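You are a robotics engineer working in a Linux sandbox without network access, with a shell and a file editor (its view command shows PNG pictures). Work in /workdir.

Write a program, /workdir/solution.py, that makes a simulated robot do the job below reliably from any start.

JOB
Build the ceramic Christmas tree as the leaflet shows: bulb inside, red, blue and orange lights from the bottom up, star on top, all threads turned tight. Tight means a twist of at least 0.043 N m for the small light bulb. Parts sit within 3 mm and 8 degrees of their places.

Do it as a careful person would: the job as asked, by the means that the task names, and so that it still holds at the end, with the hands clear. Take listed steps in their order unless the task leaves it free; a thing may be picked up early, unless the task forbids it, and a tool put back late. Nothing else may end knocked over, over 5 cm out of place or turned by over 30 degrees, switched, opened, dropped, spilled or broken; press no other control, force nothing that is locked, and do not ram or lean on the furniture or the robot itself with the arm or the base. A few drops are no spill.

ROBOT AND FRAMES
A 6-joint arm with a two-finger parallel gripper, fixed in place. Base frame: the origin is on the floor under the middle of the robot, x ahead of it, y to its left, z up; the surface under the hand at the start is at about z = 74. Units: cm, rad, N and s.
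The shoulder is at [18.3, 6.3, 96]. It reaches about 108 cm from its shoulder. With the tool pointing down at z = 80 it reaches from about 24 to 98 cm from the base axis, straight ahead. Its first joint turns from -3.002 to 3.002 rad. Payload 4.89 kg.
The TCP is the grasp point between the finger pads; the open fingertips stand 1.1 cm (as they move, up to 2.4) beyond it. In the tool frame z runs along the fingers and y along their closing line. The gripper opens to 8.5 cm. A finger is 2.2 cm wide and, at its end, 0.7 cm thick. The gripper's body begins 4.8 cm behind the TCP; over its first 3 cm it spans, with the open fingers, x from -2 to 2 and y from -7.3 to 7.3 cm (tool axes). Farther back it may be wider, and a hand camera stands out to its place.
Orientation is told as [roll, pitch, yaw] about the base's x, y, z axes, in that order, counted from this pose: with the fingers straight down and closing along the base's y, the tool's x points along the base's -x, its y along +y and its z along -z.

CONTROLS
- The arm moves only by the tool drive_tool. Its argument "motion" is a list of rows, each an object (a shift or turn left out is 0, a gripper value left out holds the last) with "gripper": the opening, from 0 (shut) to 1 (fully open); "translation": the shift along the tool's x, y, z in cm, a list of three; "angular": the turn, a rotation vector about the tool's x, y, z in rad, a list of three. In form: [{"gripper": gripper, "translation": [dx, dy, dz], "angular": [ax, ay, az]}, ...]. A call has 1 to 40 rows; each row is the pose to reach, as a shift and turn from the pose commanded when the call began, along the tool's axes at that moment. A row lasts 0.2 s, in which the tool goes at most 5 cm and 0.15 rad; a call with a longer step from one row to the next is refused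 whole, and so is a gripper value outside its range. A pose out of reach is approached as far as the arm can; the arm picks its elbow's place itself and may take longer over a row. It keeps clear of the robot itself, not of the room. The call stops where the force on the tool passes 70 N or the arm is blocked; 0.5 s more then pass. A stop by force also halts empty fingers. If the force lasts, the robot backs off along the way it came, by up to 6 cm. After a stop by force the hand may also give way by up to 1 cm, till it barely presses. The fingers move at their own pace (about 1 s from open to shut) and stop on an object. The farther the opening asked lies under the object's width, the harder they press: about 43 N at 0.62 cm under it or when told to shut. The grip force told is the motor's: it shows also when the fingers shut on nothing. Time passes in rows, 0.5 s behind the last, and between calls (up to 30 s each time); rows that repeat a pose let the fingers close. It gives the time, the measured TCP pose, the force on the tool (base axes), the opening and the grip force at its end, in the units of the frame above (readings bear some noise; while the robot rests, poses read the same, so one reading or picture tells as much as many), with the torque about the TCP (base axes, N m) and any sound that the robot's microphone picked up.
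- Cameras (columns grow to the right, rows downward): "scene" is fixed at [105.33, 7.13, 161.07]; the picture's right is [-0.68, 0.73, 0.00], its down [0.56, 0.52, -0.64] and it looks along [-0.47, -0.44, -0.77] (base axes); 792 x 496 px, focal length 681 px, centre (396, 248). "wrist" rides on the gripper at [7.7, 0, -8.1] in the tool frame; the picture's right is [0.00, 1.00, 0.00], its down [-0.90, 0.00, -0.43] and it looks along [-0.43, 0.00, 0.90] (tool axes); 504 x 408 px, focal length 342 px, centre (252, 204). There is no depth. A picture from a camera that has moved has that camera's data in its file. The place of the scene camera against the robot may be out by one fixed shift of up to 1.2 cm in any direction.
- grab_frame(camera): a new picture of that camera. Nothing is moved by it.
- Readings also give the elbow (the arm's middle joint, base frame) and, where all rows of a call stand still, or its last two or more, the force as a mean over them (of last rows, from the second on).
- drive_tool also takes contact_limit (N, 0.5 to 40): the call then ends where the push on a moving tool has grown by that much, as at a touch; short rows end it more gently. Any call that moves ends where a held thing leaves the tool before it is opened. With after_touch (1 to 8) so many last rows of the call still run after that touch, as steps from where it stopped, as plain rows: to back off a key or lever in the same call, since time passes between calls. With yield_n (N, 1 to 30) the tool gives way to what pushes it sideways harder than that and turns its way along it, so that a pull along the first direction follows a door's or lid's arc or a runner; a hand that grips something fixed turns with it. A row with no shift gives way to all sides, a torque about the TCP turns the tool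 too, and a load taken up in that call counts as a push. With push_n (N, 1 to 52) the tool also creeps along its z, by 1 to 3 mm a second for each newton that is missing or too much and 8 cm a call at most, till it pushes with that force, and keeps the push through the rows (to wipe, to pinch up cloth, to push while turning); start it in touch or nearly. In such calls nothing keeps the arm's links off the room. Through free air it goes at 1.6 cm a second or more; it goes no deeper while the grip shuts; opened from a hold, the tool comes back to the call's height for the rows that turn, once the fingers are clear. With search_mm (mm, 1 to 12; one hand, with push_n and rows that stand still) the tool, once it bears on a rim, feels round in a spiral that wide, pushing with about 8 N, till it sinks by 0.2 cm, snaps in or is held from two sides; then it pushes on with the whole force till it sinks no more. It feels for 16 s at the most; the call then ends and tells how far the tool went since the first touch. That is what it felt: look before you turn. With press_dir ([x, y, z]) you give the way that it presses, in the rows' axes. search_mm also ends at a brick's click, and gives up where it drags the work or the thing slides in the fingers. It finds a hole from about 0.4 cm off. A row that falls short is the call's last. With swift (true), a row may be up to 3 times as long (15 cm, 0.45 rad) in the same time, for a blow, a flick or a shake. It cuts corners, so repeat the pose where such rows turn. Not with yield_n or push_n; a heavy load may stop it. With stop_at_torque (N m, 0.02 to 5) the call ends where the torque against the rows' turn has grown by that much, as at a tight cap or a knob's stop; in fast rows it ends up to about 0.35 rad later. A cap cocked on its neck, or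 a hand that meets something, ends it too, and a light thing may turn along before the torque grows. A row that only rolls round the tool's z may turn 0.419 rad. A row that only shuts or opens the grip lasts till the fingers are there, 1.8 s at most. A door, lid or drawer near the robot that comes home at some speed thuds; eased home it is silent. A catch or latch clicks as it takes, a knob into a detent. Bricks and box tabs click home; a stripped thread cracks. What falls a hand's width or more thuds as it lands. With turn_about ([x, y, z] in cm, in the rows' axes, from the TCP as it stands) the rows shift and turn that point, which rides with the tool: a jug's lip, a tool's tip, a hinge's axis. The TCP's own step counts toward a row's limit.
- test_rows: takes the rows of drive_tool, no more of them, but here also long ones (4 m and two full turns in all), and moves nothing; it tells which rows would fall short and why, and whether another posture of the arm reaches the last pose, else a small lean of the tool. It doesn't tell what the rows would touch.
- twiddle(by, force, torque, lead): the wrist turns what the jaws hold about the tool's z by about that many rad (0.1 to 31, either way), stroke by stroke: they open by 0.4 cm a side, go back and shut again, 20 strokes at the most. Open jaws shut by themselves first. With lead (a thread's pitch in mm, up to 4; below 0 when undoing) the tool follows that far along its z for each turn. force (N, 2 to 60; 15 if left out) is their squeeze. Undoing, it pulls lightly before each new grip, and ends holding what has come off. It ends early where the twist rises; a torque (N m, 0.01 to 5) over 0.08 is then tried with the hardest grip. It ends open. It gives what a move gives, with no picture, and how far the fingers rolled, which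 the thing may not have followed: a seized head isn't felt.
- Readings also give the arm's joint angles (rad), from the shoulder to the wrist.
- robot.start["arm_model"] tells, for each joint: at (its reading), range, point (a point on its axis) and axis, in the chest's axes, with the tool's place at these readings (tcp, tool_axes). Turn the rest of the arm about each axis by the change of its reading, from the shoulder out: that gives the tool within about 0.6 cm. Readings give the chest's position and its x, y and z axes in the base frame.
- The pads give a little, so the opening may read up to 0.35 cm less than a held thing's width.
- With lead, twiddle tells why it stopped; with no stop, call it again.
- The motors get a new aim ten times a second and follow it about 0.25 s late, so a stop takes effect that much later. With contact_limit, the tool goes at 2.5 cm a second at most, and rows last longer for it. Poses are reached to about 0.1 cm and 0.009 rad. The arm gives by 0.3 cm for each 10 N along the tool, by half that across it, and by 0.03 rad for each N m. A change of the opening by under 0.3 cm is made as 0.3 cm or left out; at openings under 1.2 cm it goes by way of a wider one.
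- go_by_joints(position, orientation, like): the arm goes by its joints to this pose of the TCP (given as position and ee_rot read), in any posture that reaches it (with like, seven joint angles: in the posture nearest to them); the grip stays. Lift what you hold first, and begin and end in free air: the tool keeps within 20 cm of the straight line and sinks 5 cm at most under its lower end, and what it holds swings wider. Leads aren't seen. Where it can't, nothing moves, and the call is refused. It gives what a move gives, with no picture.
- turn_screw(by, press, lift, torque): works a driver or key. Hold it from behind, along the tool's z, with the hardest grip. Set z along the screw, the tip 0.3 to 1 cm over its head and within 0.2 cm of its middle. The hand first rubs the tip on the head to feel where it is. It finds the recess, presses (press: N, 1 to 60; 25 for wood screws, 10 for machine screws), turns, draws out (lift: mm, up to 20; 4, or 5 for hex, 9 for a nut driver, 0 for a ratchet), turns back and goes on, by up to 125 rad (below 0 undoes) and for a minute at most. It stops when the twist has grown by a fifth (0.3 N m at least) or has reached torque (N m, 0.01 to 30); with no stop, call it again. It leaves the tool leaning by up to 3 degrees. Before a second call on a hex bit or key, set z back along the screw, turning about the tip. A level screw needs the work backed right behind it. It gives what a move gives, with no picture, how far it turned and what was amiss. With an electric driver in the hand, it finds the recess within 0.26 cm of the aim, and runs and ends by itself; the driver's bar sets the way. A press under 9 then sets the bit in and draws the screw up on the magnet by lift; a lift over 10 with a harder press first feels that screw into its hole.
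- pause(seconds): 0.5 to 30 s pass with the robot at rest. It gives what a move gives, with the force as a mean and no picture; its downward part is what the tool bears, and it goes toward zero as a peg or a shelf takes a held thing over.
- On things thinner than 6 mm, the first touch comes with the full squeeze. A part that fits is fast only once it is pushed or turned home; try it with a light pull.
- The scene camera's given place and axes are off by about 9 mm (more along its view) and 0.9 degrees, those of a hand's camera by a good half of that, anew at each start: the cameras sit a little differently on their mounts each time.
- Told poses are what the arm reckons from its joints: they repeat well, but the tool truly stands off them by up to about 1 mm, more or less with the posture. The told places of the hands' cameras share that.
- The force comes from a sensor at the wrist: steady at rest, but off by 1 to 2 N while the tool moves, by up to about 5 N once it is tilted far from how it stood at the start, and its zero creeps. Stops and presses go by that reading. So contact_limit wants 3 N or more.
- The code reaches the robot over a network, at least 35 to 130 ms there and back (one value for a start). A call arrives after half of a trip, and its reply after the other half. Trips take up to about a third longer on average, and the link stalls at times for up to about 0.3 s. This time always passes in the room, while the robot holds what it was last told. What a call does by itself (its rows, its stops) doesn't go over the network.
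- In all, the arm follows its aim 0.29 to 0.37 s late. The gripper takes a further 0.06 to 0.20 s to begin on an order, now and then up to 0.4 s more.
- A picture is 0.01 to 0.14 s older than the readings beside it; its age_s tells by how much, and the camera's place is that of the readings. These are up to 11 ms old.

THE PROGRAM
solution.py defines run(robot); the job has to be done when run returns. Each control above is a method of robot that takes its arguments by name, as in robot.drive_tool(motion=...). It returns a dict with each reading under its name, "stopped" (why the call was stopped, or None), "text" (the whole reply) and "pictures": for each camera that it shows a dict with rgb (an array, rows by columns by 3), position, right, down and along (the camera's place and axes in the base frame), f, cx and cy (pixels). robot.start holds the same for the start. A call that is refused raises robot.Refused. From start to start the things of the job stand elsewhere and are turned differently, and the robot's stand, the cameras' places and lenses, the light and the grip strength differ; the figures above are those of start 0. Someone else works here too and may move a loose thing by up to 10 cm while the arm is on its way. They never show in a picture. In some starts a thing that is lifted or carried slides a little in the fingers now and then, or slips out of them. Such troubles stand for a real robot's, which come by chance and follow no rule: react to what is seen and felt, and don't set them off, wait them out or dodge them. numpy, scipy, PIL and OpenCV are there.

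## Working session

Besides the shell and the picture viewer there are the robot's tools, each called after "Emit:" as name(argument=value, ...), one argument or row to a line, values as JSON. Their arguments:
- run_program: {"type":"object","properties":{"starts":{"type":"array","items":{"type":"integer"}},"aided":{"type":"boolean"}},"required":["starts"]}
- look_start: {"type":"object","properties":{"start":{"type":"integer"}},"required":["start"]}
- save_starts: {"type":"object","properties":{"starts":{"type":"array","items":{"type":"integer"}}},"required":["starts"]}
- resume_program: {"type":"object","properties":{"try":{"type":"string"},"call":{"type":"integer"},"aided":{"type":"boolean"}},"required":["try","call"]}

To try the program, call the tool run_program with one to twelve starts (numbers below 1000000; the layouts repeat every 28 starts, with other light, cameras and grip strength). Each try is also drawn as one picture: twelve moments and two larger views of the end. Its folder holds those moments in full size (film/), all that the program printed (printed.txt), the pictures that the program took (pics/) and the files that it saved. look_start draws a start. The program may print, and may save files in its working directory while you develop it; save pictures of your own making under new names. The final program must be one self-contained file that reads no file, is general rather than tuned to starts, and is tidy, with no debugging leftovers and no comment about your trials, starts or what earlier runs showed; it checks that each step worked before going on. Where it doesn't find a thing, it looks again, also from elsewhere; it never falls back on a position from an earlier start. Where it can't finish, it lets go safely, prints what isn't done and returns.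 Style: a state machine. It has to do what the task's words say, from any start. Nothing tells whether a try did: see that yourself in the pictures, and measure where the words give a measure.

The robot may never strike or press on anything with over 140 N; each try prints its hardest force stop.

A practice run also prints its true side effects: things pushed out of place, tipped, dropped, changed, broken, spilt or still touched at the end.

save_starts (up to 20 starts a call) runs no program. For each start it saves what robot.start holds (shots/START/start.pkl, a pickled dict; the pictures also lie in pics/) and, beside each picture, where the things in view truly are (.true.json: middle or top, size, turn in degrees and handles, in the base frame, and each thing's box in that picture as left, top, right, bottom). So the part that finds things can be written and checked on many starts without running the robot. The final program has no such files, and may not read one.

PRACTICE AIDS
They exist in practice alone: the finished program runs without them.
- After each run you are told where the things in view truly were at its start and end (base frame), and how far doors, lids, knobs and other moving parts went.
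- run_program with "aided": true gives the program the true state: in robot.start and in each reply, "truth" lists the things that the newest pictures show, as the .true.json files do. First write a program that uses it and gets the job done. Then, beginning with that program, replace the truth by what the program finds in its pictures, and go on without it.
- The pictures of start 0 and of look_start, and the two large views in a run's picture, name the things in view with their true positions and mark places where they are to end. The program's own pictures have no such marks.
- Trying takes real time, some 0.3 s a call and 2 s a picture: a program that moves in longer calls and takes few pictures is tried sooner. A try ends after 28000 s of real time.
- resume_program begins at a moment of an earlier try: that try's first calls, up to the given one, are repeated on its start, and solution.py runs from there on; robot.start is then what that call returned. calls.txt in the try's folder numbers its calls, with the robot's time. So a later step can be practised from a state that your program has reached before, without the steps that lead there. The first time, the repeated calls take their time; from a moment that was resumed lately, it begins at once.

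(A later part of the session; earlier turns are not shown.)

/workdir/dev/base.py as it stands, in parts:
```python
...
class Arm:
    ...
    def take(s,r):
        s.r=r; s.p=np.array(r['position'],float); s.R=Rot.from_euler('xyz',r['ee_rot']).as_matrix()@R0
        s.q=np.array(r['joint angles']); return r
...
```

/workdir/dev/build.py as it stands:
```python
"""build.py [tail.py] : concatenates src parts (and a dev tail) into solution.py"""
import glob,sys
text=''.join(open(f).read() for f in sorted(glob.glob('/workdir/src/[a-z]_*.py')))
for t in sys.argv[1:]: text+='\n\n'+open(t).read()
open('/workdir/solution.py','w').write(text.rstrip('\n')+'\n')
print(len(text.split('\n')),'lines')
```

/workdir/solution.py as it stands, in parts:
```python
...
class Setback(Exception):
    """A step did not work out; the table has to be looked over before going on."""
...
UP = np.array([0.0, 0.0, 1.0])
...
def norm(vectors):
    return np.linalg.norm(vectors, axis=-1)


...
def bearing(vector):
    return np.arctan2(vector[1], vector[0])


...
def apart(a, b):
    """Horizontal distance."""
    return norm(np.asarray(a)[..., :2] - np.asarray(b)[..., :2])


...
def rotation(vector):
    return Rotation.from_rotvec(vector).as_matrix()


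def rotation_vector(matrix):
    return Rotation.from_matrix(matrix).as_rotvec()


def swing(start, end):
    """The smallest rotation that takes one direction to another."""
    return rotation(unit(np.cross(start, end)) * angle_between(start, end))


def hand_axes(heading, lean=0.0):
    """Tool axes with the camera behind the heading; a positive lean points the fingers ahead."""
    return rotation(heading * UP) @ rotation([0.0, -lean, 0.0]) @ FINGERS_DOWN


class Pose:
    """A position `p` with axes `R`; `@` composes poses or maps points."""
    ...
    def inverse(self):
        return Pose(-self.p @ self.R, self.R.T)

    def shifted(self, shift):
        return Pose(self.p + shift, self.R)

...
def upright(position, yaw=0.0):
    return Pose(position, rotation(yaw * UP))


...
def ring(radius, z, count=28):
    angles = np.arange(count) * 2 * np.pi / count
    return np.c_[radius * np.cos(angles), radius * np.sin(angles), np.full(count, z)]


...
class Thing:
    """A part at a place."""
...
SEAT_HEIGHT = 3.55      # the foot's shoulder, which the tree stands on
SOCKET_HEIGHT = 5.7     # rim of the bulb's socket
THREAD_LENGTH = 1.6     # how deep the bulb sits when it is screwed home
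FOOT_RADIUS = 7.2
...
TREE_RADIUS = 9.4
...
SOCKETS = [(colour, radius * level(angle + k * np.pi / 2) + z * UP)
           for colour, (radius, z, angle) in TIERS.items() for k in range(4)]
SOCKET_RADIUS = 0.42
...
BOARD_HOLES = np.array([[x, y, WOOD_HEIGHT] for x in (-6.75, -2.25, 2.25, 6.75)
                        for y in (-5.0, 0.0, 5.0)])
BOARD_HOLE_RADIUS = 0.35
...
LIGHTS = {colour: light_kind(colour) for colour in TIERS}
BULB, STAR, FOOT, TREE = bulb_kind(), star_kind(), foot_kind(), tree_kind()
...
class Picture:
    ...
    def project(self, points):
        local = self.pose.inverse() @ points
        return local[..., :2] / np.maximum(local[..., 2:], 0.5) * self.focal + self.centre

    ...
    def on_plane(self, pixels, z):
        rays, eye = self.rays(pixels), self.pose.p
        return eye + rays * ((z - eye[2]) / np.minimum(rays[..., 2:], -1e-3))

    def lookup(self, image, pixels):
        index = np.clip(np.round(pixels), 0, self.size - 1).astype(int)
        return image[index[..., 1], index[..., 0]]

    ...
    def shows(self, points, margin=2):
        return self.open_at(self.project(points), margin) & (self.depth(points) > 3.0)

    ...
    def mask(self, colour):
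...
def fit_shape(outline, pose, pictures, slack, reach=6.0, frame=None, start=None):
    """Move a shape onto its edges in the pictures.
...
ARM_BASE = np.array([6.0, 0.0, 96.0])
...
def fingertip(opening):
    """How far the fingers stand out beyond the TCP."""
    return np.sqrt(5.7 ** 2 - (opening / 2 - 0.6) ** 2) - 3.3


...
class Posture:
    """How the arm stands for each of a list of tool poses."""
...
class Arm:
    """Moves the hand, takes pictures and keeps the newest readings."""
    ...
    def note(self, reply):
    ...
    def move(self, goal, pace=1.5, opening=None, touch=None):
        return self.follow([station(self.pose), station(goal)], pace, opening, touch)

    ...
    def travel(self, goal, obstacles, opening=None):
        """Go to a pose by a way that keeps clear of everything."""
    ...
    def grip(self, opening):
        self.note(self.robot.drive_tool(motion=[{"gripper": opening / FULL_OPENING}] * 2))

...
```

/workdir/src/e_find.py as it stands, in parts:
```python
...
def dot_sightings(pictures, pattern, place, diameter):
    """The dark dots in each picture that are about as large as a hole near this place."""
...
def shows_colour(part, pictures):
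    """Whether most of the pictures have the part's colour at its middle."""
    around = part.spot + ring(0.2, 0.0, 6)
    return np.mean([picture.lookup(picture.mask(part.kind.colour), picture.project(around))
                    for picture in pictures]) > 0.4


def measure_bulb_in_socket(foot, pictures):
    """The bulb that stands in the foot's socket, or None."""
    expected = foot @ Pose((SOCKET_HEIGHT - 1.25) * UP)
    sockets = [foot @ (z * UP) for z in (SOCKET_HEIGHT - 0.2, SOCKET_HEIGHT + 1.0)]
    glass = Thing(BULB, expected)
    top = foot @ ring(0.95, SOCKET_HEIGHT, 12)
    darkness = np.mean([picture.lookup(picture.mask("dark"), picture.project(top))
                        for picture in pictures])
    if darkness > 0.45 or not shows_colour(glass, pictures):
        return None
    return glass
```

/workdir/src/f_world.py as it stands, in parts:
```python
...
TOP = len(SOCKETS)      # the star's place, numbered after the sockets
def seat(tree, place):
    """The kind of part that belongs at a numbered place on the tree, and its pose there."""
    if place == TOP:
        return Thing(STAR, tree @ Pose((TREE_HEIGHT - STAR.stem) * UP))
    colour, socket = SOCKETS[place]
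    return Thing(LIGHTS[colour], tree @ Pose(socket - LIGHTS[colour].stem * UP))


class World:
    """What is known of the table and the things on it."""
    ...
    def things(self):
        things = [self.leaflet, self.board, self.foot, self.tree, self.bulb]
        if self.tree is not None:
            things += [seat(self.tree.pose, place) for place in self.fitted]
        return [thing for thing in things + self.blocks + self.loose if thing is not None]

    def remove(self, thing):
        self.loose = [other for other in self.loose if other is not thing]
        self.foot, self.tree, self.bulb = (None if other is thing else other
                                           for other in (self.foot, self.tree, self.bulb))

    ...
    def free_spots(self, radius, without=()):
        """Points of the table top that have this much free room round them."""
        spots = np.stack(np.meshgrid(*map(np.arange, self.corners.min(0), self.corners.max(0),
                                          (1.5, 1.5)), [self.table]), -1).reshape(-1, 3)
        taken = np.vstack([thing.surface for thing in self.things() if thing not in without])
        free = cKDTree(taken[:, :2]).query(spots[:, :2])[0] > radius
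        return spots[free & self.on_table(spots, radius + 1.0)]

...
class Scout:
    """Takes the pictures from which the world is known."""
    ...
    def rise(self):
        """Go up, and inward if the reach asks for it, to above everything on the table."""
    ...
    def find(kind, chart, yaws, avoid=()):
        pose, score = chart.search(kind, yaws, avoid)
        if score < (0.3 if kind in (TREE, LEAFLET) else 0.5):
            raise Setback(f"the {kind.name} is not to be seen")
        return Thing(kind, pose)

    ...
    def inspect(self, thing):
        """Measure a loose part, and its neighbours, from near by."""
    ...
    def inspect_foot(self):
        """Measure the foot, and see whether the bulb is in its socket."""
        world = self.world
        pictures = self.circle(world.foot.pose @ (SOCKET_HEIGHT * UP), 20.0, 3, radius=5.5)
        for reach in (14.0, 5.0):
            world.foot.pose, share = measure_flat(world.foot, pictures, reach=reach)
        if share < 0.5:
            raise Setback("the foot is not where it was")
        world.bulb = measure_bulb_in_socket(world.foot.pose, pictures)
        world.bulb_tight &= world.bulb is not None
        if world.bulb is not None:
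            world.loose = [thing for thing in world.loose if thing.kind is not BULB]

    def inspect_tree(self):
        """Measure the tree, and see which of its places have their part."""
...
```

View /workdir/tmp/a.png

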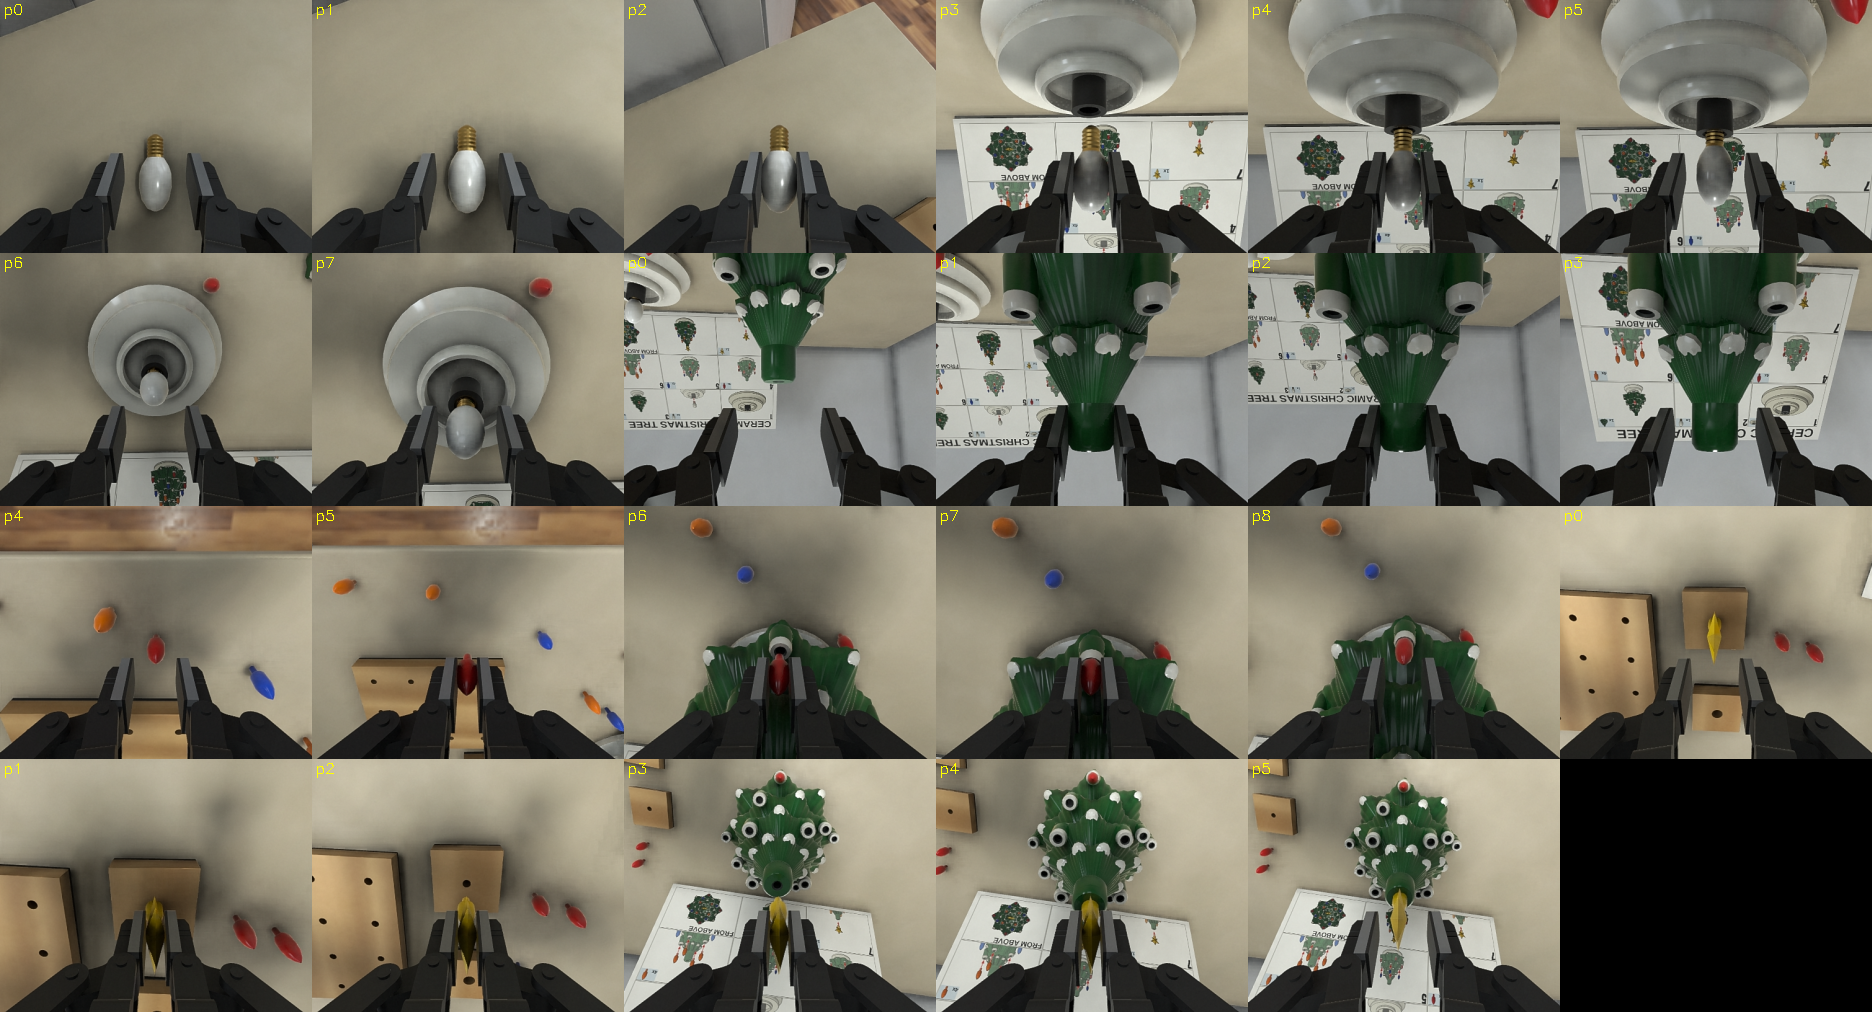

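```bash
cd /workdir && python - <<'E'
p='src/e_find.py'; s=open(p).read()
i=s.index('def measure_bulb_in_socket')
s=s[:i]+'''def socket_is_empty(foot, pictures):
    """Whether the pictures look into the dark mouth of the foot's socket."""
    mouth = foot @ ring(0.55, SOCKET_HEIGHT + 0.3, 12)
    return np.mean([picture.lookup(picture.mask("dark"), picture.project(mouth))
                    for picture in pictures]) > 0.4


'''
open(p,'w').write(s)
p='src/f_world.py'; s=open(p).read()
s=s.replace('''        world.bulb = measure_bulb_in_socket(world.foot.pose, pictures)
        world.bulb_tight &= world.bulb is not None
        if world.bulb is not None:
''','''        if socket_is_empty(world.foot.pose, pictures):
            world.bulb, world.bulb_tight = None, False
        else:
            depth = THREAD_LENGTH if world.bulb_tight else BULB.stem
            world.bulb = Thing(BULB, world.foot.pose @ Pose((SOCKET_HEIGHT - depth) * UP))
''')
open(p,'w').write(s)
E
cat > src/g_plan.py <<'E'
# ---------------------------------------------------------------------------------------------
# Choosing how to hold a part and where to put the hand
# ---------------------------------------------------------------------------------------------

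SPINS = np.arange(32) * np.pi / 16
LEANS = {"light": (0.1, 0.25, 0.4, 0.6, 0.8, 1.0), "star": (0.0, 0.2, 0.4, 0.6, 0.8),
         "tree": (0.0, 0.2, 0.4, 0.6, 0.8, 0.95, 1.1, 1.2), "foot": (0.0, 0.15, 0.3, 0.45, 0.6),
         "bulb": (0.0, 0.3, 0.6), "lying": (0.7, 0.85, 1.0, 1.15), "turn over": (1.3, 1.57, 1.9, 2.3)}


class Hold:
    """A way to hold a part. `lean` is the angle between its axis and the hand's."""

    def __init__(self, kind, lean, lying=False):
        self.kind, self.lean, self.lying = kind, lean, lying
        self.opening = kind.width + (2.0 if kind is TREE else 1.1)
        slant, room = (lean - np.pi / 2, kind.width / 2 - 0.16) if lying else (lean, kind.room)
        inset = min(1.0, room / (1.1 * abs(np.sin(slant)) + np.cos(slant)))
        self.contact = np.array([1.1 * (1 - inset) * np.sign(slant), 0.0,
                                 fingertip(kind.width) - inset])
        self.grip_at = kind.grip_at + 0.15 * lying
        self.pose = Pose(self.contact) @ Pose(self.grip_at * UP, hand_axes(0.0, lean)).inverse()

    def depth(self, held):
        """How deep the part can go into a hole before the pads are near the rim."""
        corners = held.inverse() @ [[x, 0.0, fingertip(self.kind.width)] for x in (-1.1, 1.1)]
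        return min(self.kind.stem, corners[:, 2].min() - 0.22)

    def spins(self, pose):
        """The poses that this part has to the hand, all of which look the same."""
        if self.lying:
            angles = [bearing(-UP @ pose.R) + np.pi]
        else:
            angles = (0.0, np.pi) if self.kind is STAR else SPINS
        return [pose @ upright((0.0, 0.0, 0.0), angle) for angle in angles]


class Way:
    """A hand pose with a free, straight way between it and `hand` shifted by `exit`."""

    def __init__(self, hand, exit, worth):
        self.hand, self.exit, self.worth = hand, exit, worth

    @property
    def hover(self):
        return self.hand.shifted(self.exit)


def best_way(places, hold, held, obstacles, rise, slanted=False):
    """The roomiest way for the hand with the part, `held` so, at one of these poses; or None."""
    hands = [place @ held.inverse() for place in places]
    ways = [Way(hand, rise * UP, 0.0) for hand in hands]
    if slanted:
        ways += [Way(hand, rise * UP - 0.8 * rise * hand.axis * [1.0, 1.0, 0.0], -0.05)
                 for hand in hands]
    gaps, load = np.full(len(ways), 0.9), Thing(hold.kind, held)
    for share in (0.0, 1.0, 0.15, 0.3, 0.5, 0.75):
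        poses = [way.hand.shifted(share * way.exit) for way in ways]
        found = obstacles.gaps(poses, hold.opening, load if share * rise > 2.2 else None)
        gaps = np.minimum(gaps, found + (0.3 if share == 0.0 else 0.0))
        keep = (found > 0.14) & (Posture(poses).spare > 0.4)
        ways, gaps = [way for way, good in zip(ways, keep) if good], gaps[keep]
        if not ways:
            return None
    posture = Posture([way.hover for way in ways])
    for way, worth in zip(ways, gaps + 0.05 * np.minimum(posture.spare, 5.0)
                          - 0.04 * np.abs(posture.roll)):
        way.worth += worth
    return max(ways, key=lambda way: way.worth)


def way_to_pick(thing, hold, obstacles):
    return best_way(hold.spins(thing.pose), hold, hold.pose, obstacles, 5.5, slanted=True)


def way_to_hole(mouth, hold, held, obstacles, yaws=SPINS):
    """The best way to put the part upright into the hole with this mouth."""
    places = [upright(mouth - hold.depth(held) * UP, yaw) for yaw in yaws]
    return best_way(places, hold, held, obstacles, 3.4)


def holds_for(thing):
    """The holds with which a part can be taken as it is and then stood upright."""
    name = "lying" if thing.lies else thing.kind.name.split()[-1]
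    return [Hold(thing.kind, lean, thing.lies) for lean in LEANS[name]]


def lean_worth(hold):
    """A moderate lean lets the camera see the end of a light and keeps the pads well on it."""
    best = 0.8 if hold.lying else 0.4 if hold.kind in LIGHTS.values() else 0.0
    return -0.45 * abs(hold.lean - best)


def best_hold(holds, *way_finders):
    """The hold for which all these functions find the best ways, with its worth; or None."""
    best = None
    for hold in holds:
        worths = []
        for find in way_finders:
            way = find(hold)
            if way is None:
                break
            worths.append(way.worth)
        else:
            worth = min(worths) + 0.2 * np.mean(worths) + lean_worth(hold)
            if best is None or worth > best[1]:
                best = hold, worth
    return best


def mouth_of(tree, place):
    part = seat(tree, place)
    return part.pose @ (part.kind.stem * UP)


def star_yaws(tree):
    """The star is to stand in line with a pair of red lights."""
    return tree.yaw + np.arange(4) * np.pi / 2


class Planner:
    """Judges places and orders before the arm is sent there."""

    CLEARING = 11.6     # loose parts this near the tree's axis are in its way

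    def __init__(self, world):
        self.world = world

    def fixed(self, *extra):
        """Obstacles as they will be once the parts have been taken from where they are."""
        world = self.world
        lights = [thing for thing in world.loose if thing.kind is not STAR]
        return world.obstacles(lights + [world.foot, world.tree, world.bulb], extra)

    def tree_worth(self, pose):
        """How well the hand gets at the worst place of a tree that stands so; None if not."""
        tree, worst = Thing(TREE, pose), np.inf
        places = sorted(range(TOP + 1), key=lambda place: -apart(mouth_of(pose, place), ARM_BASE))
        obstacles = self.fixed(tree)
        for place in places:
            part = seat(pose, place)
            yaws = star_yaws(pose) if place == TOP else SPINS[::2]
            found = best_hold(holds_for(part)[:4], lambda hold: way_to_hole(
                mouth_of(pose, place), hold, hold.pose, obstacles, yaws))
            if found is None:
                return None
            worst = min(worst, found[1])
        return worst

    def tree_yaws(self, site):
        """Yaws (within a quarter turn) at which a tree on this site can be finished, best first."""
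        yaws = np.arange(6) * np.pi / 12
        worths = [self.tree_worth(upright(site + SEAT_HEIGHT * UP, yaw)) for yaw in yaws]
        return sorted(((worth, yaw) for worth, yaw in zip(worths, yaws) if worth is not None),
                      reverse=True)

    def can_screw(self, site):
        """Whether the upright hand can turn freely over a bulb in a foot on this site."""
        world = self.world
        outward = bearing(site - ARM_BASE)
        hands = [Pose(site + height * UP, hand_axes(outward + turn))
                 for height in (8.5, 14.0) for turn in np.linspace(-2.4, 2.4, 13)]
        obstacles = world.obstacles([world.foot, world.bulb])
        return obstacles.gaps(hands, 4.0).min() > 0.6 and Posture(hands).spare.min() > 1.0

    def in_the_way(self, site):
        return [thing for thing in self.world.loose if thing.kind in LIGHTS.values()
                and apart(thing.spot, site) < self.CLEARING]

    def choose_site(self):
        """Where the tree is to be built: where the foot stands, unless that is out of reach."""
        world = self.world
        here = world.foot.pose.p
        lights = [thing for thing in world.loose if thing.kind in LIGHTS.values()]
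        spots = world.free_spots(FOOT_RADIUS + 2.0, lights + [world.foot, world.bulb])
        tall = np.vstack([thing.surface for thing in world.things() if thing.kind in (STAR, TREE)])
        spots = spots[cKDTree(tall[:, :2]).query(spots[:, :2])[0] > TREE_RADIUS + 3.0]
        spots = spots[(apart(spots, ARM_BASE) < 84.0) & (apart(spots, here) > 2.5)]
        costs = apart(spots, here) + [3.0 * len(self.in_the_way(spot)) for spot in spots]
        tried = []
        for site in [here, *spots[np.argsort(costs)]]:
            if len(tried) > 40 or any(apart(site, other) < 2.5 for other in tried):
                continue
            tried.append(site)
            if self.can_screw(site):
                yaws = self.tree_yaws(site)
                if len(yaws) >= 2 and yaws[0][0] > 0.6:
                    return site.copy()
        raise Setback("there is no place at which the hand gets at all sides of the tree")

    def free_board_holes(self):
        world = self.world
        return [mouth for mouth in world.board.pose @ BOARD_HOLES
                if all(apart(mouth, thing.spot) > 2.5 for thing in world.loose)]

    def next_light(self, colour):
        """(light, hold, place) for the next light of a colour; hold and place may be None."""
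        world = self.world
        lights = [thing for thing in world.loose if thing.kind is LIGHTS[colour]]
        places = [place for place, socket in enumerate(SOCKETS)
                  if socket[0] == colour and place not in world.fitted]
        if len(lights) < len(places):
            raise Setback(f"a {colour} light is not to be seen")
        holds, everything = holds_for(seat(world.tree.pose, places[0])), world.obstacles()
        to_socket = {place: {hold: way_to_hole(mouth_of(world.tree.pose, place), hold, hold.pose,
                                               everything) for hold in holds} for place in places}
        table = {}
        for light in lights:
            around = world.obstacles([light])
            to_light = {hold: None if light.lies else way_to_pick(light, hold, around)
                        for hold in holds}
            for place in places:
                table[light, place] = best_hold(holds, to_light.get, to_socket[place].get)
        order = max(itertools.permutations(lights, len(places)), key=lambda order: sum(
            -5.0 if table[pair] is None else table[pair][1] for pair in zip(order, places)))
        pairs = [pair for pair in zip(order, places) if table[pair] is not None]
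        if not pairs:
            return order[0], None, None
        light, place = max(pairs, key=lambda pair: table[pair][1])
        return light, table[light, place][0], place


E
cat > src/h_skills.py <<'E'
# ---------------------------------------------------------------------------------------------
# Handling parts
# ---------------------------------------------------------------------------------------------

TIGHT = 0.065       # N m, half as much again as the bulb needs
THREAD_PITCH = 2.5  # mm


class Hand:
    """Takes parts, carries them and puts them down or in."""

    def __init__(self, arm, world):
        self.arm, self.world = arm, world
        self.hold = None
        self.taken_from = None      # the pose that the part in the fingers had

    @property
    def part(self):
        """The pose of the part in the fingers."""
        return self.arm.pose @ self.arm.load.pose

    def still_holds(self):
        load = self.arm.load
        return load is not None and abs(self.arm.opening - load.kind.width) < 0.28

    def place_exactly(self, goal):
        for _ in range(3):
            self.arm.move(goal, 1.0)
            if norm(self.arm.pose.p - goal.p) < 0.04:
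                break

    def pick(self, thing, hold):
        arm, world, kind = self.arm, self.world, thing.kind
        way = way_to_pick(thing, hold, world.obstacles([thing] + [world.bulb] * (kind is FOOT)))
        if way is None:
            raise Setback(f"the hand does not get at the {kind.name}")
        arm.travel(way.hover, world.obstacles(), hold.opening)
        hand = way.hand.shifted(self.last_look(thing))
        self.place_exactly(hand.shifted(way.exit * 0.7))
        if arm.move(hand, 0.45, touch=5.0):
            if norm(arm.pose.p - hand.p) > 0.45:
                raise Setback(f"the fingers met something on the way to the {kind.name}")
            arm.shift(0.12 * UP)
        arm.grip(kind.squeeze)
        held = arm.pose.inverse() @ thing.pose
        held.p[1] -= (held @ (hold.grip_at * UP))[1]
        arm.load, self.hold, self.taken_from = Thing(kind, held), hold, thing.pose
        if not self.still_holds():
            arm.load = None
            raise Setback(f"the fingers did not close on the {kind.name}")
        world.remove(thing)
        if kind.stem and not thing.lies:
            arm.shift(1.3 * thing.pose.axis, 0.5)
        arm.move(Pose(hand.p + way.exit, arm.aim), 1.0)
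        if not self.still_holds():
            raise Setback(f"the {kind.name} did not come along")

    def last_look(self, thing):
        """See that a part is still there just before the grasp; returns how far off it is."""
        picture, kind = self.arm.picture(), thing.kind
        if not picture.shows(thing.grip_point, 12):
            return np.zeros(3)
        pose, share = fit_shape(kind.outline, thing.pose, [picture],
                                (0.15, 0.15, 0.02, 0.02, 0.02, 1e-3), 8.0, Pose(thing.grip_point))
        shift = pose @ (kind.grip_at * UP) - thing.grip_point
        if share < 0.35 or norm(shift) > 0.5:
            raise Setback(f"the {kind.name} is not where it was")
        thing.pose = thing.pose.shifted(shift)
        return shift

    def look_at_load(self):
        """See how the part sits in the fingers by now; returns the picture."""
        arm, load = self.arm, self.arm.load
        if not self.still_holds():
            raise Setback(f"the {load.kind.name} has left the fingers")
        picture, known = arm.picture(), self.part
        frame = arm.pose @ Pose(self.hold.contact)
        pose, share = fit_shape(load.kind.outline, known, [picture],
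                                (0.05, 0.03, 0.05, 0.02, 0.08, 0.02), 6.0, frame)
        if share < 0.6 or norm(pose.p - known.p) > 0.25:
            starts = [known.turned(rotation(turn * frame.R[:, 1]), frame.p).shifted(slide * frame.R[:, 0])
                      for turn in (-0.5, -0.25, 0.0, 0.25, 0.5) for slide in (-0.5, 0.0, 0.5)]
            pose, share = max((fit_shape(load.kind.outline, known, [picture],
                                         (0.4, 0.03, 0.4, 0.02, 0.3, 0.02), 9.0, frame, start)
                               for start in starts), key=lambda fit: fit[1])
        if share < 0.35:
            raise Setback(f"the {load.kind.name} is not to be made out in the fingers")
        load.pose = arm.pose.inverse() @ pose
        return picture

    def hand_for(self, position):
        """The hand pose, turned as little as may be, that has the part upright at a position."""
        part = self.part
        turn = swing(part.axis, UP) if part.tilt > 0.03 else np.eye(3)
        return Pose(position - turn @ (part.p - self.arm.pose.p), turn @ self.arm.aim)

    def press(self, height, force, pace=0.15):
        """Lower the part till it bears on something or its end is at this height."""
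        arm, reached = self.arm, np.inf
        line_top = Pose(arm.pose.p, arm.aim)
        goal = line_top.shifted((height - self.part.p[2]) * UP)
        while arm.move(goal, pace, touch=force):
            if self.part.p[2] > reached - 0.08:
                return True
            reached = self.part.p[2]
            arm.move(Pose((*goal.p[:2], arm.pose.p[2] + 0.25), goal.R), 0.25)
            pace = min(pace, 0.12)
        return False

    def insert(self, mouth, hole_radius=None, yaws=SPINS):
        """Put the part into a hole, and see that it has gone in."""
        arm, kind = self.arm, self.arm.load.kind
        obstacles = self.world.obstacles()
        way = way_to_hole(mouth, self.hold, arm.load.pose, obstacles, yaws)
        if way is None:
            raise Setback(f"the hand does not get at the hole for the {kind.name}")
        arm.travel(way.hover, obstacles)
        misses = [np.zeros(3)] + list(ring(0.22, 0.0, 4)) + list(ring(0.42, 0.0, 8))
        for miss in misses:
            for _ in range(3):
                mouth = find_hole(self.look_at_load(), mouth, hole_radius)
                goal = self.hand_for(mouth + 1.5 * UP)
                turned = norm(rotation_vector(goal.R @ arm.aim.T)) > 0.1
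                self.place_exactly(goal)
                if not turned:
                    break
            self.place_exactly(self.hand_for(mouth + miss + 0.8 * UP))
            depth = self.hold.depth(arm.load.pose)
            self.press(mouth[2] - depth - 0.3, 3.5)
            sunk = mouth[2] - self.part.p[2]
            self.look_at_load()
            enough = 0.25 if kind is BULB else 0.55 * depth
            log('insert', kind.name, 'mouth', mouth, 'sunk %.2f/%.2f' % (sunk, depth), 'now', self.part.p - mouth, 'tilt %.2f' % self.part.tilt, 'F', arm.force)
            if sunk > enough and apart(self.part.p, mouth) < 0.55 and self.part.tilt < 0.2:
                return self.let_go(way.exit)
            arm.shift((sunk + 1.5) * UP, 0.5)
        raise Setback(f"the {kind.name} does not go into its hole")

    def set_down(self, places, rise=5.0):
        """Put the part down so that it has one of these poses."""
        arm, kind = self.arm, self.arm.load.kind
        world = self.world
        obstacles = world.obstacles()
        below = [world.foot, world.bulb] if kind is TREE else []
        way = best_way(places, self.hold, arm.load.pose, world.obstacles(below), rise)
        if way is None:
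            raise Setback(f"the hand does not get at the place for the {kind.name}")
        place = way.hand @ arm.load.pose
        arm.travel(way.hover, obstacles)
        if kind is TREE:
            self.look_at_load()
            self.place_exactly(self.hand_for(place.p + rise * UP))
        force = kind.weight + 1.5 if kind.weight else 3.5
        if not arm.shift((place.p[2] + 0.9 - self.part.p[2]) * UP, 0.45, touch=force):
            if kind is TREE:
                self.place_exactly(self.hand_for(place.p + 0.9 * UP))
            self.press(place.p[2] - 0.8, force)
        log('set_down', kind.name, self.part.p - place.p, 'tilt %.2f' % self.part.tilt, 'F', arm.force)
        if self.part.p[2] > place.p[2] + 0.6:
            arm.move(way.hover, 1.0)
            raise Setback(f"the {kind.name} met something on its way down")
        return self.let_go(5.0 * UP)

    def let_go(self, exit):
        """Open the fingers and draw them off the part, which is returned as it was left."""
        arm = self.arm
        thing = Thing(arm.load.kind, self.part)
        arm.grip(self.hold.opening)
        arm.load = None
        top = Pose(arm.pose.p + exit, arm.aim)
        goals = [top.shifted(-step * top.axis * [1.0, 1.0, 0.0]) for step in np.arange(0, 6, 0.5)]
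        arm.move(goals[np.argmax(Posture(goals).spare > 0.1)], 1.0)
        return thing

    def screw_in(self, bulb):
        """Turn the bulb in its socket till the twist rises; returns how far it was turned."""
        arm, world = self.arm, self.world
        hold = Hold(BULB, 0.0)
        hand = Pose(bulb.grip_point + hold.contact[2] * UP,
                    hand_axes(bearing(bulb.pose.p - ARM_BASE)))
        arm.travel(hand.shifted(5.0 * UP), world.obstacles(), 4.0)
        if not shows_colour(bulb, [arm.picture()]):
            raise Setback("the bulb is not in its socket")
        self.place_exactly(hand.shifted(3.5 * UP))
        if arm.move(hand, 0.45, touch=5.0):
            raise Setback("the fingers met something on the way to the bulb")
        rolled, tight = 0.0, False
        while rolled < 45.0 and not tight:
            reply = arm.note(arm.robot.twiddle(by=6.0, force=15.0, torque=TIGHT, lead=THREAD_PITCH))
            rolled += abs(reply["fingers rolled"])
            tight = "twist" in (reply["stopped"] or "")
            log('twiddle', reply["fingers rolled"], reply["stopped"], arm.pose.p - hand.p, reply["ft_torque"])
            if reply["stopped"] and not tight:
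                break
        arm.grip(4.0)
        arm.move(Pose(hand.p + 5.0 * UP, arm.aim), 1.0)
        if not tight:
            raise Setback("the bulb does not get tight")
        return rolled


E
cat >> src/e_find.py <<'E'
def find_hole(picture, mouth, radius):
    """Where the picture shows the mouth of the hole that is expected here."""
    if radius is None:
        return mouth
    pixels = dot_sightings([picture], [mouth], mouth, 2 * radius)[0][1]
    places = [place for place in picture.on_plane(pixels, mouth[2]) if apart(place, mouth) < 0.45]
    return min(places, key=lambda place: apart(place, mouth), default=mouth)


E
cat > src/i_builder.py <<'E'
# ---------------------------------------------------------------------------------------------
# The job
# ---------------------------------------------------------------------------------------------

class Builder:
    """The state machine. Each state is a method that returns the next state."""

    MOST_SETBACKS = 30
    MOST_SETBACKS_IN_A_ROW = 7
    MOST_STEPS = 200

    def __init__(self, robot):
        self.arm = Arm(robot)
        self.world = World(self.arm.pose.p)
        self.scout = Scout(self.arm, self.world)
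        self.planner = Planner(self.world)
        self.hand = Hand(self.arm, self.world)
        self.site = None

    def run(self):
        state, setbacks = self.survey, []
        for _ in range(self.MOST_STEPS):
            try:
                log('STATE', state.__name__)
                state = state()
            except (Setback, self.arm.robot.Refused) as trouble:
                print(f"{state.__name__}: {trouble}")
                setbacks.append(len(self.undone()))
                if (len(setbacks) >= self.MOST_SETBACKS
                        or setbacks.count(setbacks[-1]) >= self.MOST_SETBACKS_IN_A_ROW):
                    break
                state = self.recover
            if state is None:
                print("The tree is built.")
                return
        self.give_up()

    def undone(self):
        world = self.world
        steps = ["screwing in the bulb"] * (not world.bulb_tight)
        steps += ["setting the tree on its foot"] * (not world.tree_on_foot)
        return steps + [f"fitting a {seat(Pose(), place).kind.name}" for place in range(TOP + 1)
                        if place not in world.fitted]

    def loose(self, kind):
        for thing in self.world.loose:
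            if thing.kind is kind:
                return thing
        raise Setback(f"the {kind.name} is not to be seen")

    # -- States ---------------------------------------------------------------------------------

    def survey(self):
        self.scout.survey()
        return self.decide

    def decide(self):
        """Go on with the first step of the leaflet that is not done."""
        world = self.world
        if not world.tree_on_foot:
            if self.site is None:
                self.site = self.planner.choose_site()
                log('site', self.site, 'foot', world.foot.pose.p)
            if self.planner.in_the_way(self.site):
                return self.make_room
            if apart(world.foot.pose.p, self.site) > 1.5:
                return self.move_foot
            if world.bulb is None:
                return self.insert_bulb
            return self.place_tree if world.bulb_tight else self.tighten_bulb
        if len(world.fitted - {TOP}) < len(SOCKETS):
            return self.fit_light
        return self.check if TOP in world.fitted else self.fit_star

    def make_room(self):
        """Stand a light that the tree would hit in the board."""
        lights = self.planner.in_the_way(self.site)
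        self.park(max(lights, key=lambda light: self.room_round(light)))
        return self.decide

    def move_foot(self):
        """Bring the foot to where the hand gets at all sides of the tree."""
        world, foot = self.world, self.world.foot
        around = world.obstacles([foot, world.bulb])
        places = [upright(self.site, foot.pose.yaw + spin) for spin in SPINS]
        found = best_hold(holds_for(foot), lambda hold: way_to_pick(foot, hold, around),
                          lambda hold: best_way(places, hold, hold.pose, around, 5.0))
        if found is None:
            self.site = None
            raise Setback("the foot cannot be carried")
        self.hand.pick(foot, found[0])
        world.foot = self.hand.set_down(places)
        world.foot.pose = upright((*world.foot.pose.p[:2], world.table))
        self.scout.inspect_foot()
        return self.decide

    def insert_bulb(self):
        world, bulb = self.world, self.loose(BULB)
        self.scout.inspect(bulb)
        mouth, around = world.foot.pose @ (SOCKET_HEIGHT * UP), world.obstacles([bulb])
        found = best_hold(holds_for(bulb), lambda hold: way_to_pick(bulb, hold, around),
                          lambda hold: way_to_hole(mouth, hold, hold.pose, around))
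        if found is None:
            self.lay_better(bulb)
            return self.decide
        self.hand.pick(bulb, found[0])
        world.bulb = self.hand.insert(mouth)
        self.scout.inspect_foot()
        if world.bulb is None:
            raise Setback("the bulb has not stayed in its socket")
        return self.decide

    def tighten_bulb(self):
        world = self.world
        self.hand.screw_in(world.bulb)
        world.bulb_tight = True
        self.scout.inspect_foot()
        return self.decide

    def place_tree(self):
        world = self.world
        site = world.foot.pose.p
        yaws = [yaw for _, yaw in self.planner.tree_yaws(site)[:3]]
        self.scout.inspect_tree()
        tree = world.tree
        around, bare = world.obstacles([tree]), world.obstacles([tree, world.foot, world.bulb])
        places = [upright(site + SEAT_HEIGHT * UP, yaw + quarter * np.pi / 2)
                  for yaw in yaws or [0.0] for quarter in range(4)]
        turned = [upright(site + SEAT_HEIGHT * UP, spin) for spin in SPINS]
        found = best_hold(holds_for(tree), lambda hold: way_to_pick(tree, hold, around),
                          lambda hold: best_way(turned, hold, hold.pose, bare, 8.0))
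        if found is None:
            raise Setback("the hand does not get at the tree")
        self.hand.pick(tree, found[0])
        if best_way(places[:4], found[0], self.arm.load.pose, bare, 8.0):
            places = places[:4]
        world.tree = self.hand.set_down(places, 8.0)
        self.scout.inspect_tree()
        log('tree on foot', world.tree.pose.p - site, 'tilt %.3f' % world.tree.pose.tilt)
        return self.decide

    def fit_light(self):
        world = self.world
        colour = next(colour for place, (colour, _) in enumerate(SOCKETS)
                      if place not in world.fitted)
        light, hold, place = self.planner.next_light(colour)
        if hold is None:
            self.park(light)
            return self.decide
        self.scout.inspect(light)
        self.hand.pick(light, hold)
        self.hand.insert(mouth_of(world.tree.pose, place), SOCKET_RADIUS)
        self.confirm(place)
        return self.decide

    def fit_star(self):
        world, star = self.world, self.loose(STAR)
        self.scout.inspect_tree()
        if len(world.fitted) < len(SOCKETS):
            raise Setback("a light is missing from the tree")
        self.scout.inspect(star)
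        mouth, yaws = mouth_of(world.tree.pose, TOP), star_yaws(world.tree.pose)
        around = world.obstacles([star])
        found = best_hold(holds_for(star), lambda hold: way_to_pick(star, hold, around),
                          lambda hold: way_to_hole(mouth, hold, hold.pose, around, yaws))
        if found is None:
            raise Setback("the hand does not get at the star")
        self.hand.pick(star, found[0])
        self.hand.insert(mouth, None, yaws)
        self.confirm(TOP)
        return self.decide

    def check(self):
        """Look the finished tree over, and take the hand away."""
        self.scout.inspect_tree()
        if self.undone():
            raise Setback("a part is missing from the tree")
        self.scout.rise()
        return None

    def recover(self):
        """Free the hand, then look at everything anew."""
        self.put_away()
        return self.survey

    def give_up(self):
        for step in (self.put_away, self.scout.rise):
            try:
                step()
            except (Setback, self.arm.robot.Refused) as trouble:
                print(f"give_up: {trouble}")
        print("Not done: " + (", ".join(self.undone()) or "the last check") + ".")

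    # -- Steps that several states share --------------------------------------------------------

    def room_round(self, thing):
        return min(apart(thing.spot, other.spot) for other in self.world.loose + [self.world.foot]
                   if other is not thing)

    def confirm(self, place):
        """See that the part just let go of has stayed in its place."""
        self.world.fitted.add(place)
        if not shows_colour(seat(self.world.tree.pose, place), [self.arm.picture()]):
            raise Setback("a part has not stayed on the tree")

    def board_hole_for(self, hold, held, obstacles):
        """The (way, mouth) of the board's best free hole, or (None, None)."""
        tall = [thing.pose.p for thing in (self.world.foot, self.world.tree) if thing is not None]
        mouths = sorted(self.planner.free_board_holes(), key=lambda mouth: -min(
            [apart(mouth, thing.spot) for thing in self.world.loose]
            + [0.3 * apart(mouth, place) for place in tall + [self.site] if place is not None]))
        for mouth in mouths:
            way = way_to_hole(mouth, hold, held, obstacles)
            if way is not None:
                return way, mouth
        return None, None

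    def park(self, light):
        """Stand a light in a hole of the board, from where it is easy to take."""
        self.scout.inspect(light)
        around = self.world.obstacles([light])
        found = best_hold(holds_for(light), lambda hold: way_to_pick(light, hold, around),
                          lambda hold: self.board_hole_for(hold, hold.pose, around)[0])
        if found is None and light.lies:
            return self.lay_better(light)
        if found is None:
            raise Setback(f"the hand does not get at a {light.kind.name}")
        self.hand.pick(light, found[0])
        self.stand_in_board()

    def stand_in_board(self):
        world = self.world
        mouth = self.board_hole_for(self.hand.hold, self.arm.load.pose, world.obstacles())[1]
        if mouth is None:
            raise Setback("the hand does not get at the board")
        light = self.hand.insert(mouth, BOARD_HOLE_RADIUS)
        light.pose = upright(mouth - light.kind.stem * UP)
        world.loose.append(light)
        if not shows_colour(light, [self.arm.picture()]):
            raise Setback(f"the {light.kind.name} has not stayed in the board")

    def lay_better(self, thing):
        """Lay a lying part down again where, and so turned that, it can be stood up."""
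        world = self.world
        around = world.obstacles([thing])
        holds = [Hold(thing.kind, lean, True) for lean in LEANS["lying"] + LEANS["turn over"]]
        ways = [(way_to_pick(thing, hold, around), hold) for hold in holds if thing.lies]
        ways = [(way.worth - 0.2 * abs(hold.lean - np.pi / 2), hold) for way, hold in ways if way]
        if not ways:
            raise Setback(f"the hand does not get at the {thing.kind.name}")
        self.hand.pick(thing, max(ways, key=lambda way: way[0])[1])
        self.lay_down()

    def lay_down(self):
        """Put the part down on a free spot, the way up that it had."""
        world, kind, before = self.world, self.arm.load.kind, self.hand.taken_from
        spots = world.free_spots(11.0 if kind.weight else 5.0)
        if self.site is not None:
            spots = spots[apart(spots, self.site) > (21.0 if kind is TREE else 15.0)]
        costs = np.abs(apart(spots, ARM_BASE) - 55.0) + 0.3 * apart(spots, before.p)
        for spot in spots[np.argsort(costs)][:60:3]:
            outward = bearing(spot - ARM_BASE)
            turns = [outward + side - bearing(before.axis) for side in (-1.0, -0.5, 0.0, 0.5, 1.0)]
            middle = before @ (kind.spot * UP)
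            places = [before.turned(rotation(turn * UP), middle).shifted((spot - middle) * [1, 1, 0])
                      for turn in (SPINS if kind.weight else turns)]
            if best_way(places, self.hand.hold, self.arm.load.pose, world.obstacles(), 5.0):
                world.loose.append(self.hand.set_down(places))
                return
        raise Setback(f"there is no free spot for the {kind.name}")

    def put_away(self):
        """Leave the hand empty and open, with what it held put down safely."""
        arm, hand = self.arm, self.hand
        if hand.still_holds():
            kind = arm.load.kind
            if kind in LIGHTS.values():
                self.stand_in_board()
            else:
                hand.set_down([hand.taken_from])
        else:
            arm.load = None
            if arm.opening < 2.0:
                arm.grip(2.4)


def run(robot):
    Builder(robot).run()
E
cat > dev/rec.py <<'E'
import pickle as _pk, time as _tm, traceback as _tb
class Recorder:
    def __init__(s,robot):
        s.r=robot; s.start=robot.start; s.Refused=robot.Refused; s.log=[('start',{},s.slim(robot.start))]; s.n=0
    def slim(s,rep):
        rep=dict(rep)
        if rep.get('pictures'):
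            rep['pictures']={k:{**v,'rgb':cv2.imencode('.png',np.ascontiguousarray(v['rgb']))[1]} for k,v in rep['pictures'].items()}
        return rep
    def __getattr__(s,name):
        def call(**kw):
            rep=getattr(s.r,name)(**kw); s.n+=1; s.log.append((name,kw,s.slim(rep))); return rep
        return call
    def save(s): _pk.dump(s.log,open('log.pkl','wb'))
_LOG=[]
def log(*a): _LOG.append('[%d] '%REC.n+' '.join(str(x) for x in a))
_print=print
def print(*a): log('!!',*a); _print('[%d]'%REC.n,*a)
_run=run
def run(robot):
    global REC
    np.set_printoptions(precision=2,suppress=True,linewidth=170)
    REC=Recorder(robot); t=_tm.process_time()
    try: _run(REC)
    except Exception: print('EXC',_tb.format_exc())
    finally: REC.save(); open('log.txt','w').write('\n'.join(_LOG)+'\n'); _print('cpu %.0f calls %d'%(_tm.process_time()-t,REC.n))
E
python dev/build.py dev/rec.py; python -m pyflakes solution.py 2>&1 | head
```

```text
2211 lines
python3.13: No module named pyflakes
```

Emit:
run_program(
  starts=[2],
  aided=true,
)

```text
start 2: the program ran to its end; ended at 519 s after 239 calls; force stops 0; side effects: none; picture: runs/012_start2/film.png
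truly, at the start (base frame, cm): ceramic tree foot middle [67.4, -51.9, 76.8], turned 24.0 degrees; ceramic tree middle [94.4, -48.7, 83.9], turned 167.0 degrees; red peg light middle [55.8, -36.0, 75.9], turned -8.0 degrees; red peg light middle [63.6, -34.9, 75.9], turned 44.0 degrees; red peg light middle [47.0, -51.0, 76.7], turned -146.0 degrees; red peg light middle [36.3, -29.9, 75.9], turned -142.0 degrees; blue peg light middle [29.4, -57.0, 75.9], turned -166.0 degrees; blue peg light middle [56.8, -65.1, 75.9], turned -16.0 degrees; blue peg light middle [80.6, -47.5, 75.9], turned 61.0 degrees; blue peg light middle [28.1, -45.9, 75.9], turned 169.0 degrees; orange peg light middle [44.9, -60.5, 75.9], turned 113.0 degrees; orange peg light middle [25.3, -40.0, 75.9], turned -27.0 degrees; orange peg light middle [30.0, -27.3, 75.9], turned 107.0 degrees; orange peg light middle [61.9, -27.2, 75.9], turned -148.0 degrees; tree star middle [51.2, -60.1, 78.1], turned -176.0 degrees; small light bulb middle [47.4, -29.4, 75.1], turned 145.0 degrees
truly, at the end (base frame, cm): ceramic tree foot middle [67.4, -51.9, 76.8], turned 24.0 degrees; ceramic tree middle [94.4, -48.7, 83.9], turned 167.0 degrees; red peg light middle [55.8, -36.0, 75.9], turned -8.0 degrees; red peg light middle [63.6, -34.9, 75.9], turned 44.0 degrees; red peg light middle [47.0, -51.0, 76.7], turned -146.0 degrees; red peg light middle [36.3, -29.9, 75.9], turned -142.0 degrees; blue peg light middle [29.4, -57.0, 75.9], turned -166.0 degrees; blue peg light middle [56.8, -65.1, 75.9], turned -16.0 degrees; blue peg light middle [80.6, -47.5, 75.9], turned 61.0 degrees; blue peg light middle [28.1, -45.9, 75.9], turned 169.0 degrees; orange peg light middle [44.9, -60.5, 75.9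], turned 113.0 degrees; orange peg light middle [25.3, -40.0, 75.9], turned -27.0 degrees; orange peg light middle [30.0, -27.3, 75.9], turned 107.0 degrees; orange peg light middle [61.9, -27.2, 75.9], turned -148.0 degrees; tree star middle [51.2, -60.1, 78.1], turned -176.0 degrees; small light bulb middle [47.4, -29.4, 75.1], turned 145.0 degrees
[48] decide: there is no place at which the hand gets at all sides of the tree
[84] decide: there is no place at which the hand gets at all sides of the tree
[114] decide: there is no place at which the hand gets at all sides of the tree
[145] decide: there is no place at which the hand gets at all sides of the tree
[179] decide: there is no place at which the hand gets at all sides of the tree
[212] decide: there is no place at which the hand gets at all sides of the tree
[238] decide: there is no place at which the hand gets at all sides of the tree
[239] Not done: screwing in the bulb, setting the tree on its foot, fitting a red light, fitting a red light, fitting a red light, fitting a red light, fitting a blue light, fitting a blue light, fitting a blue light, fitting a blue light, fitting a orange light, fitting a orange light, fitting a orange light, fitting a orange light, fitting a star.
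cpu 83 calls 239
```

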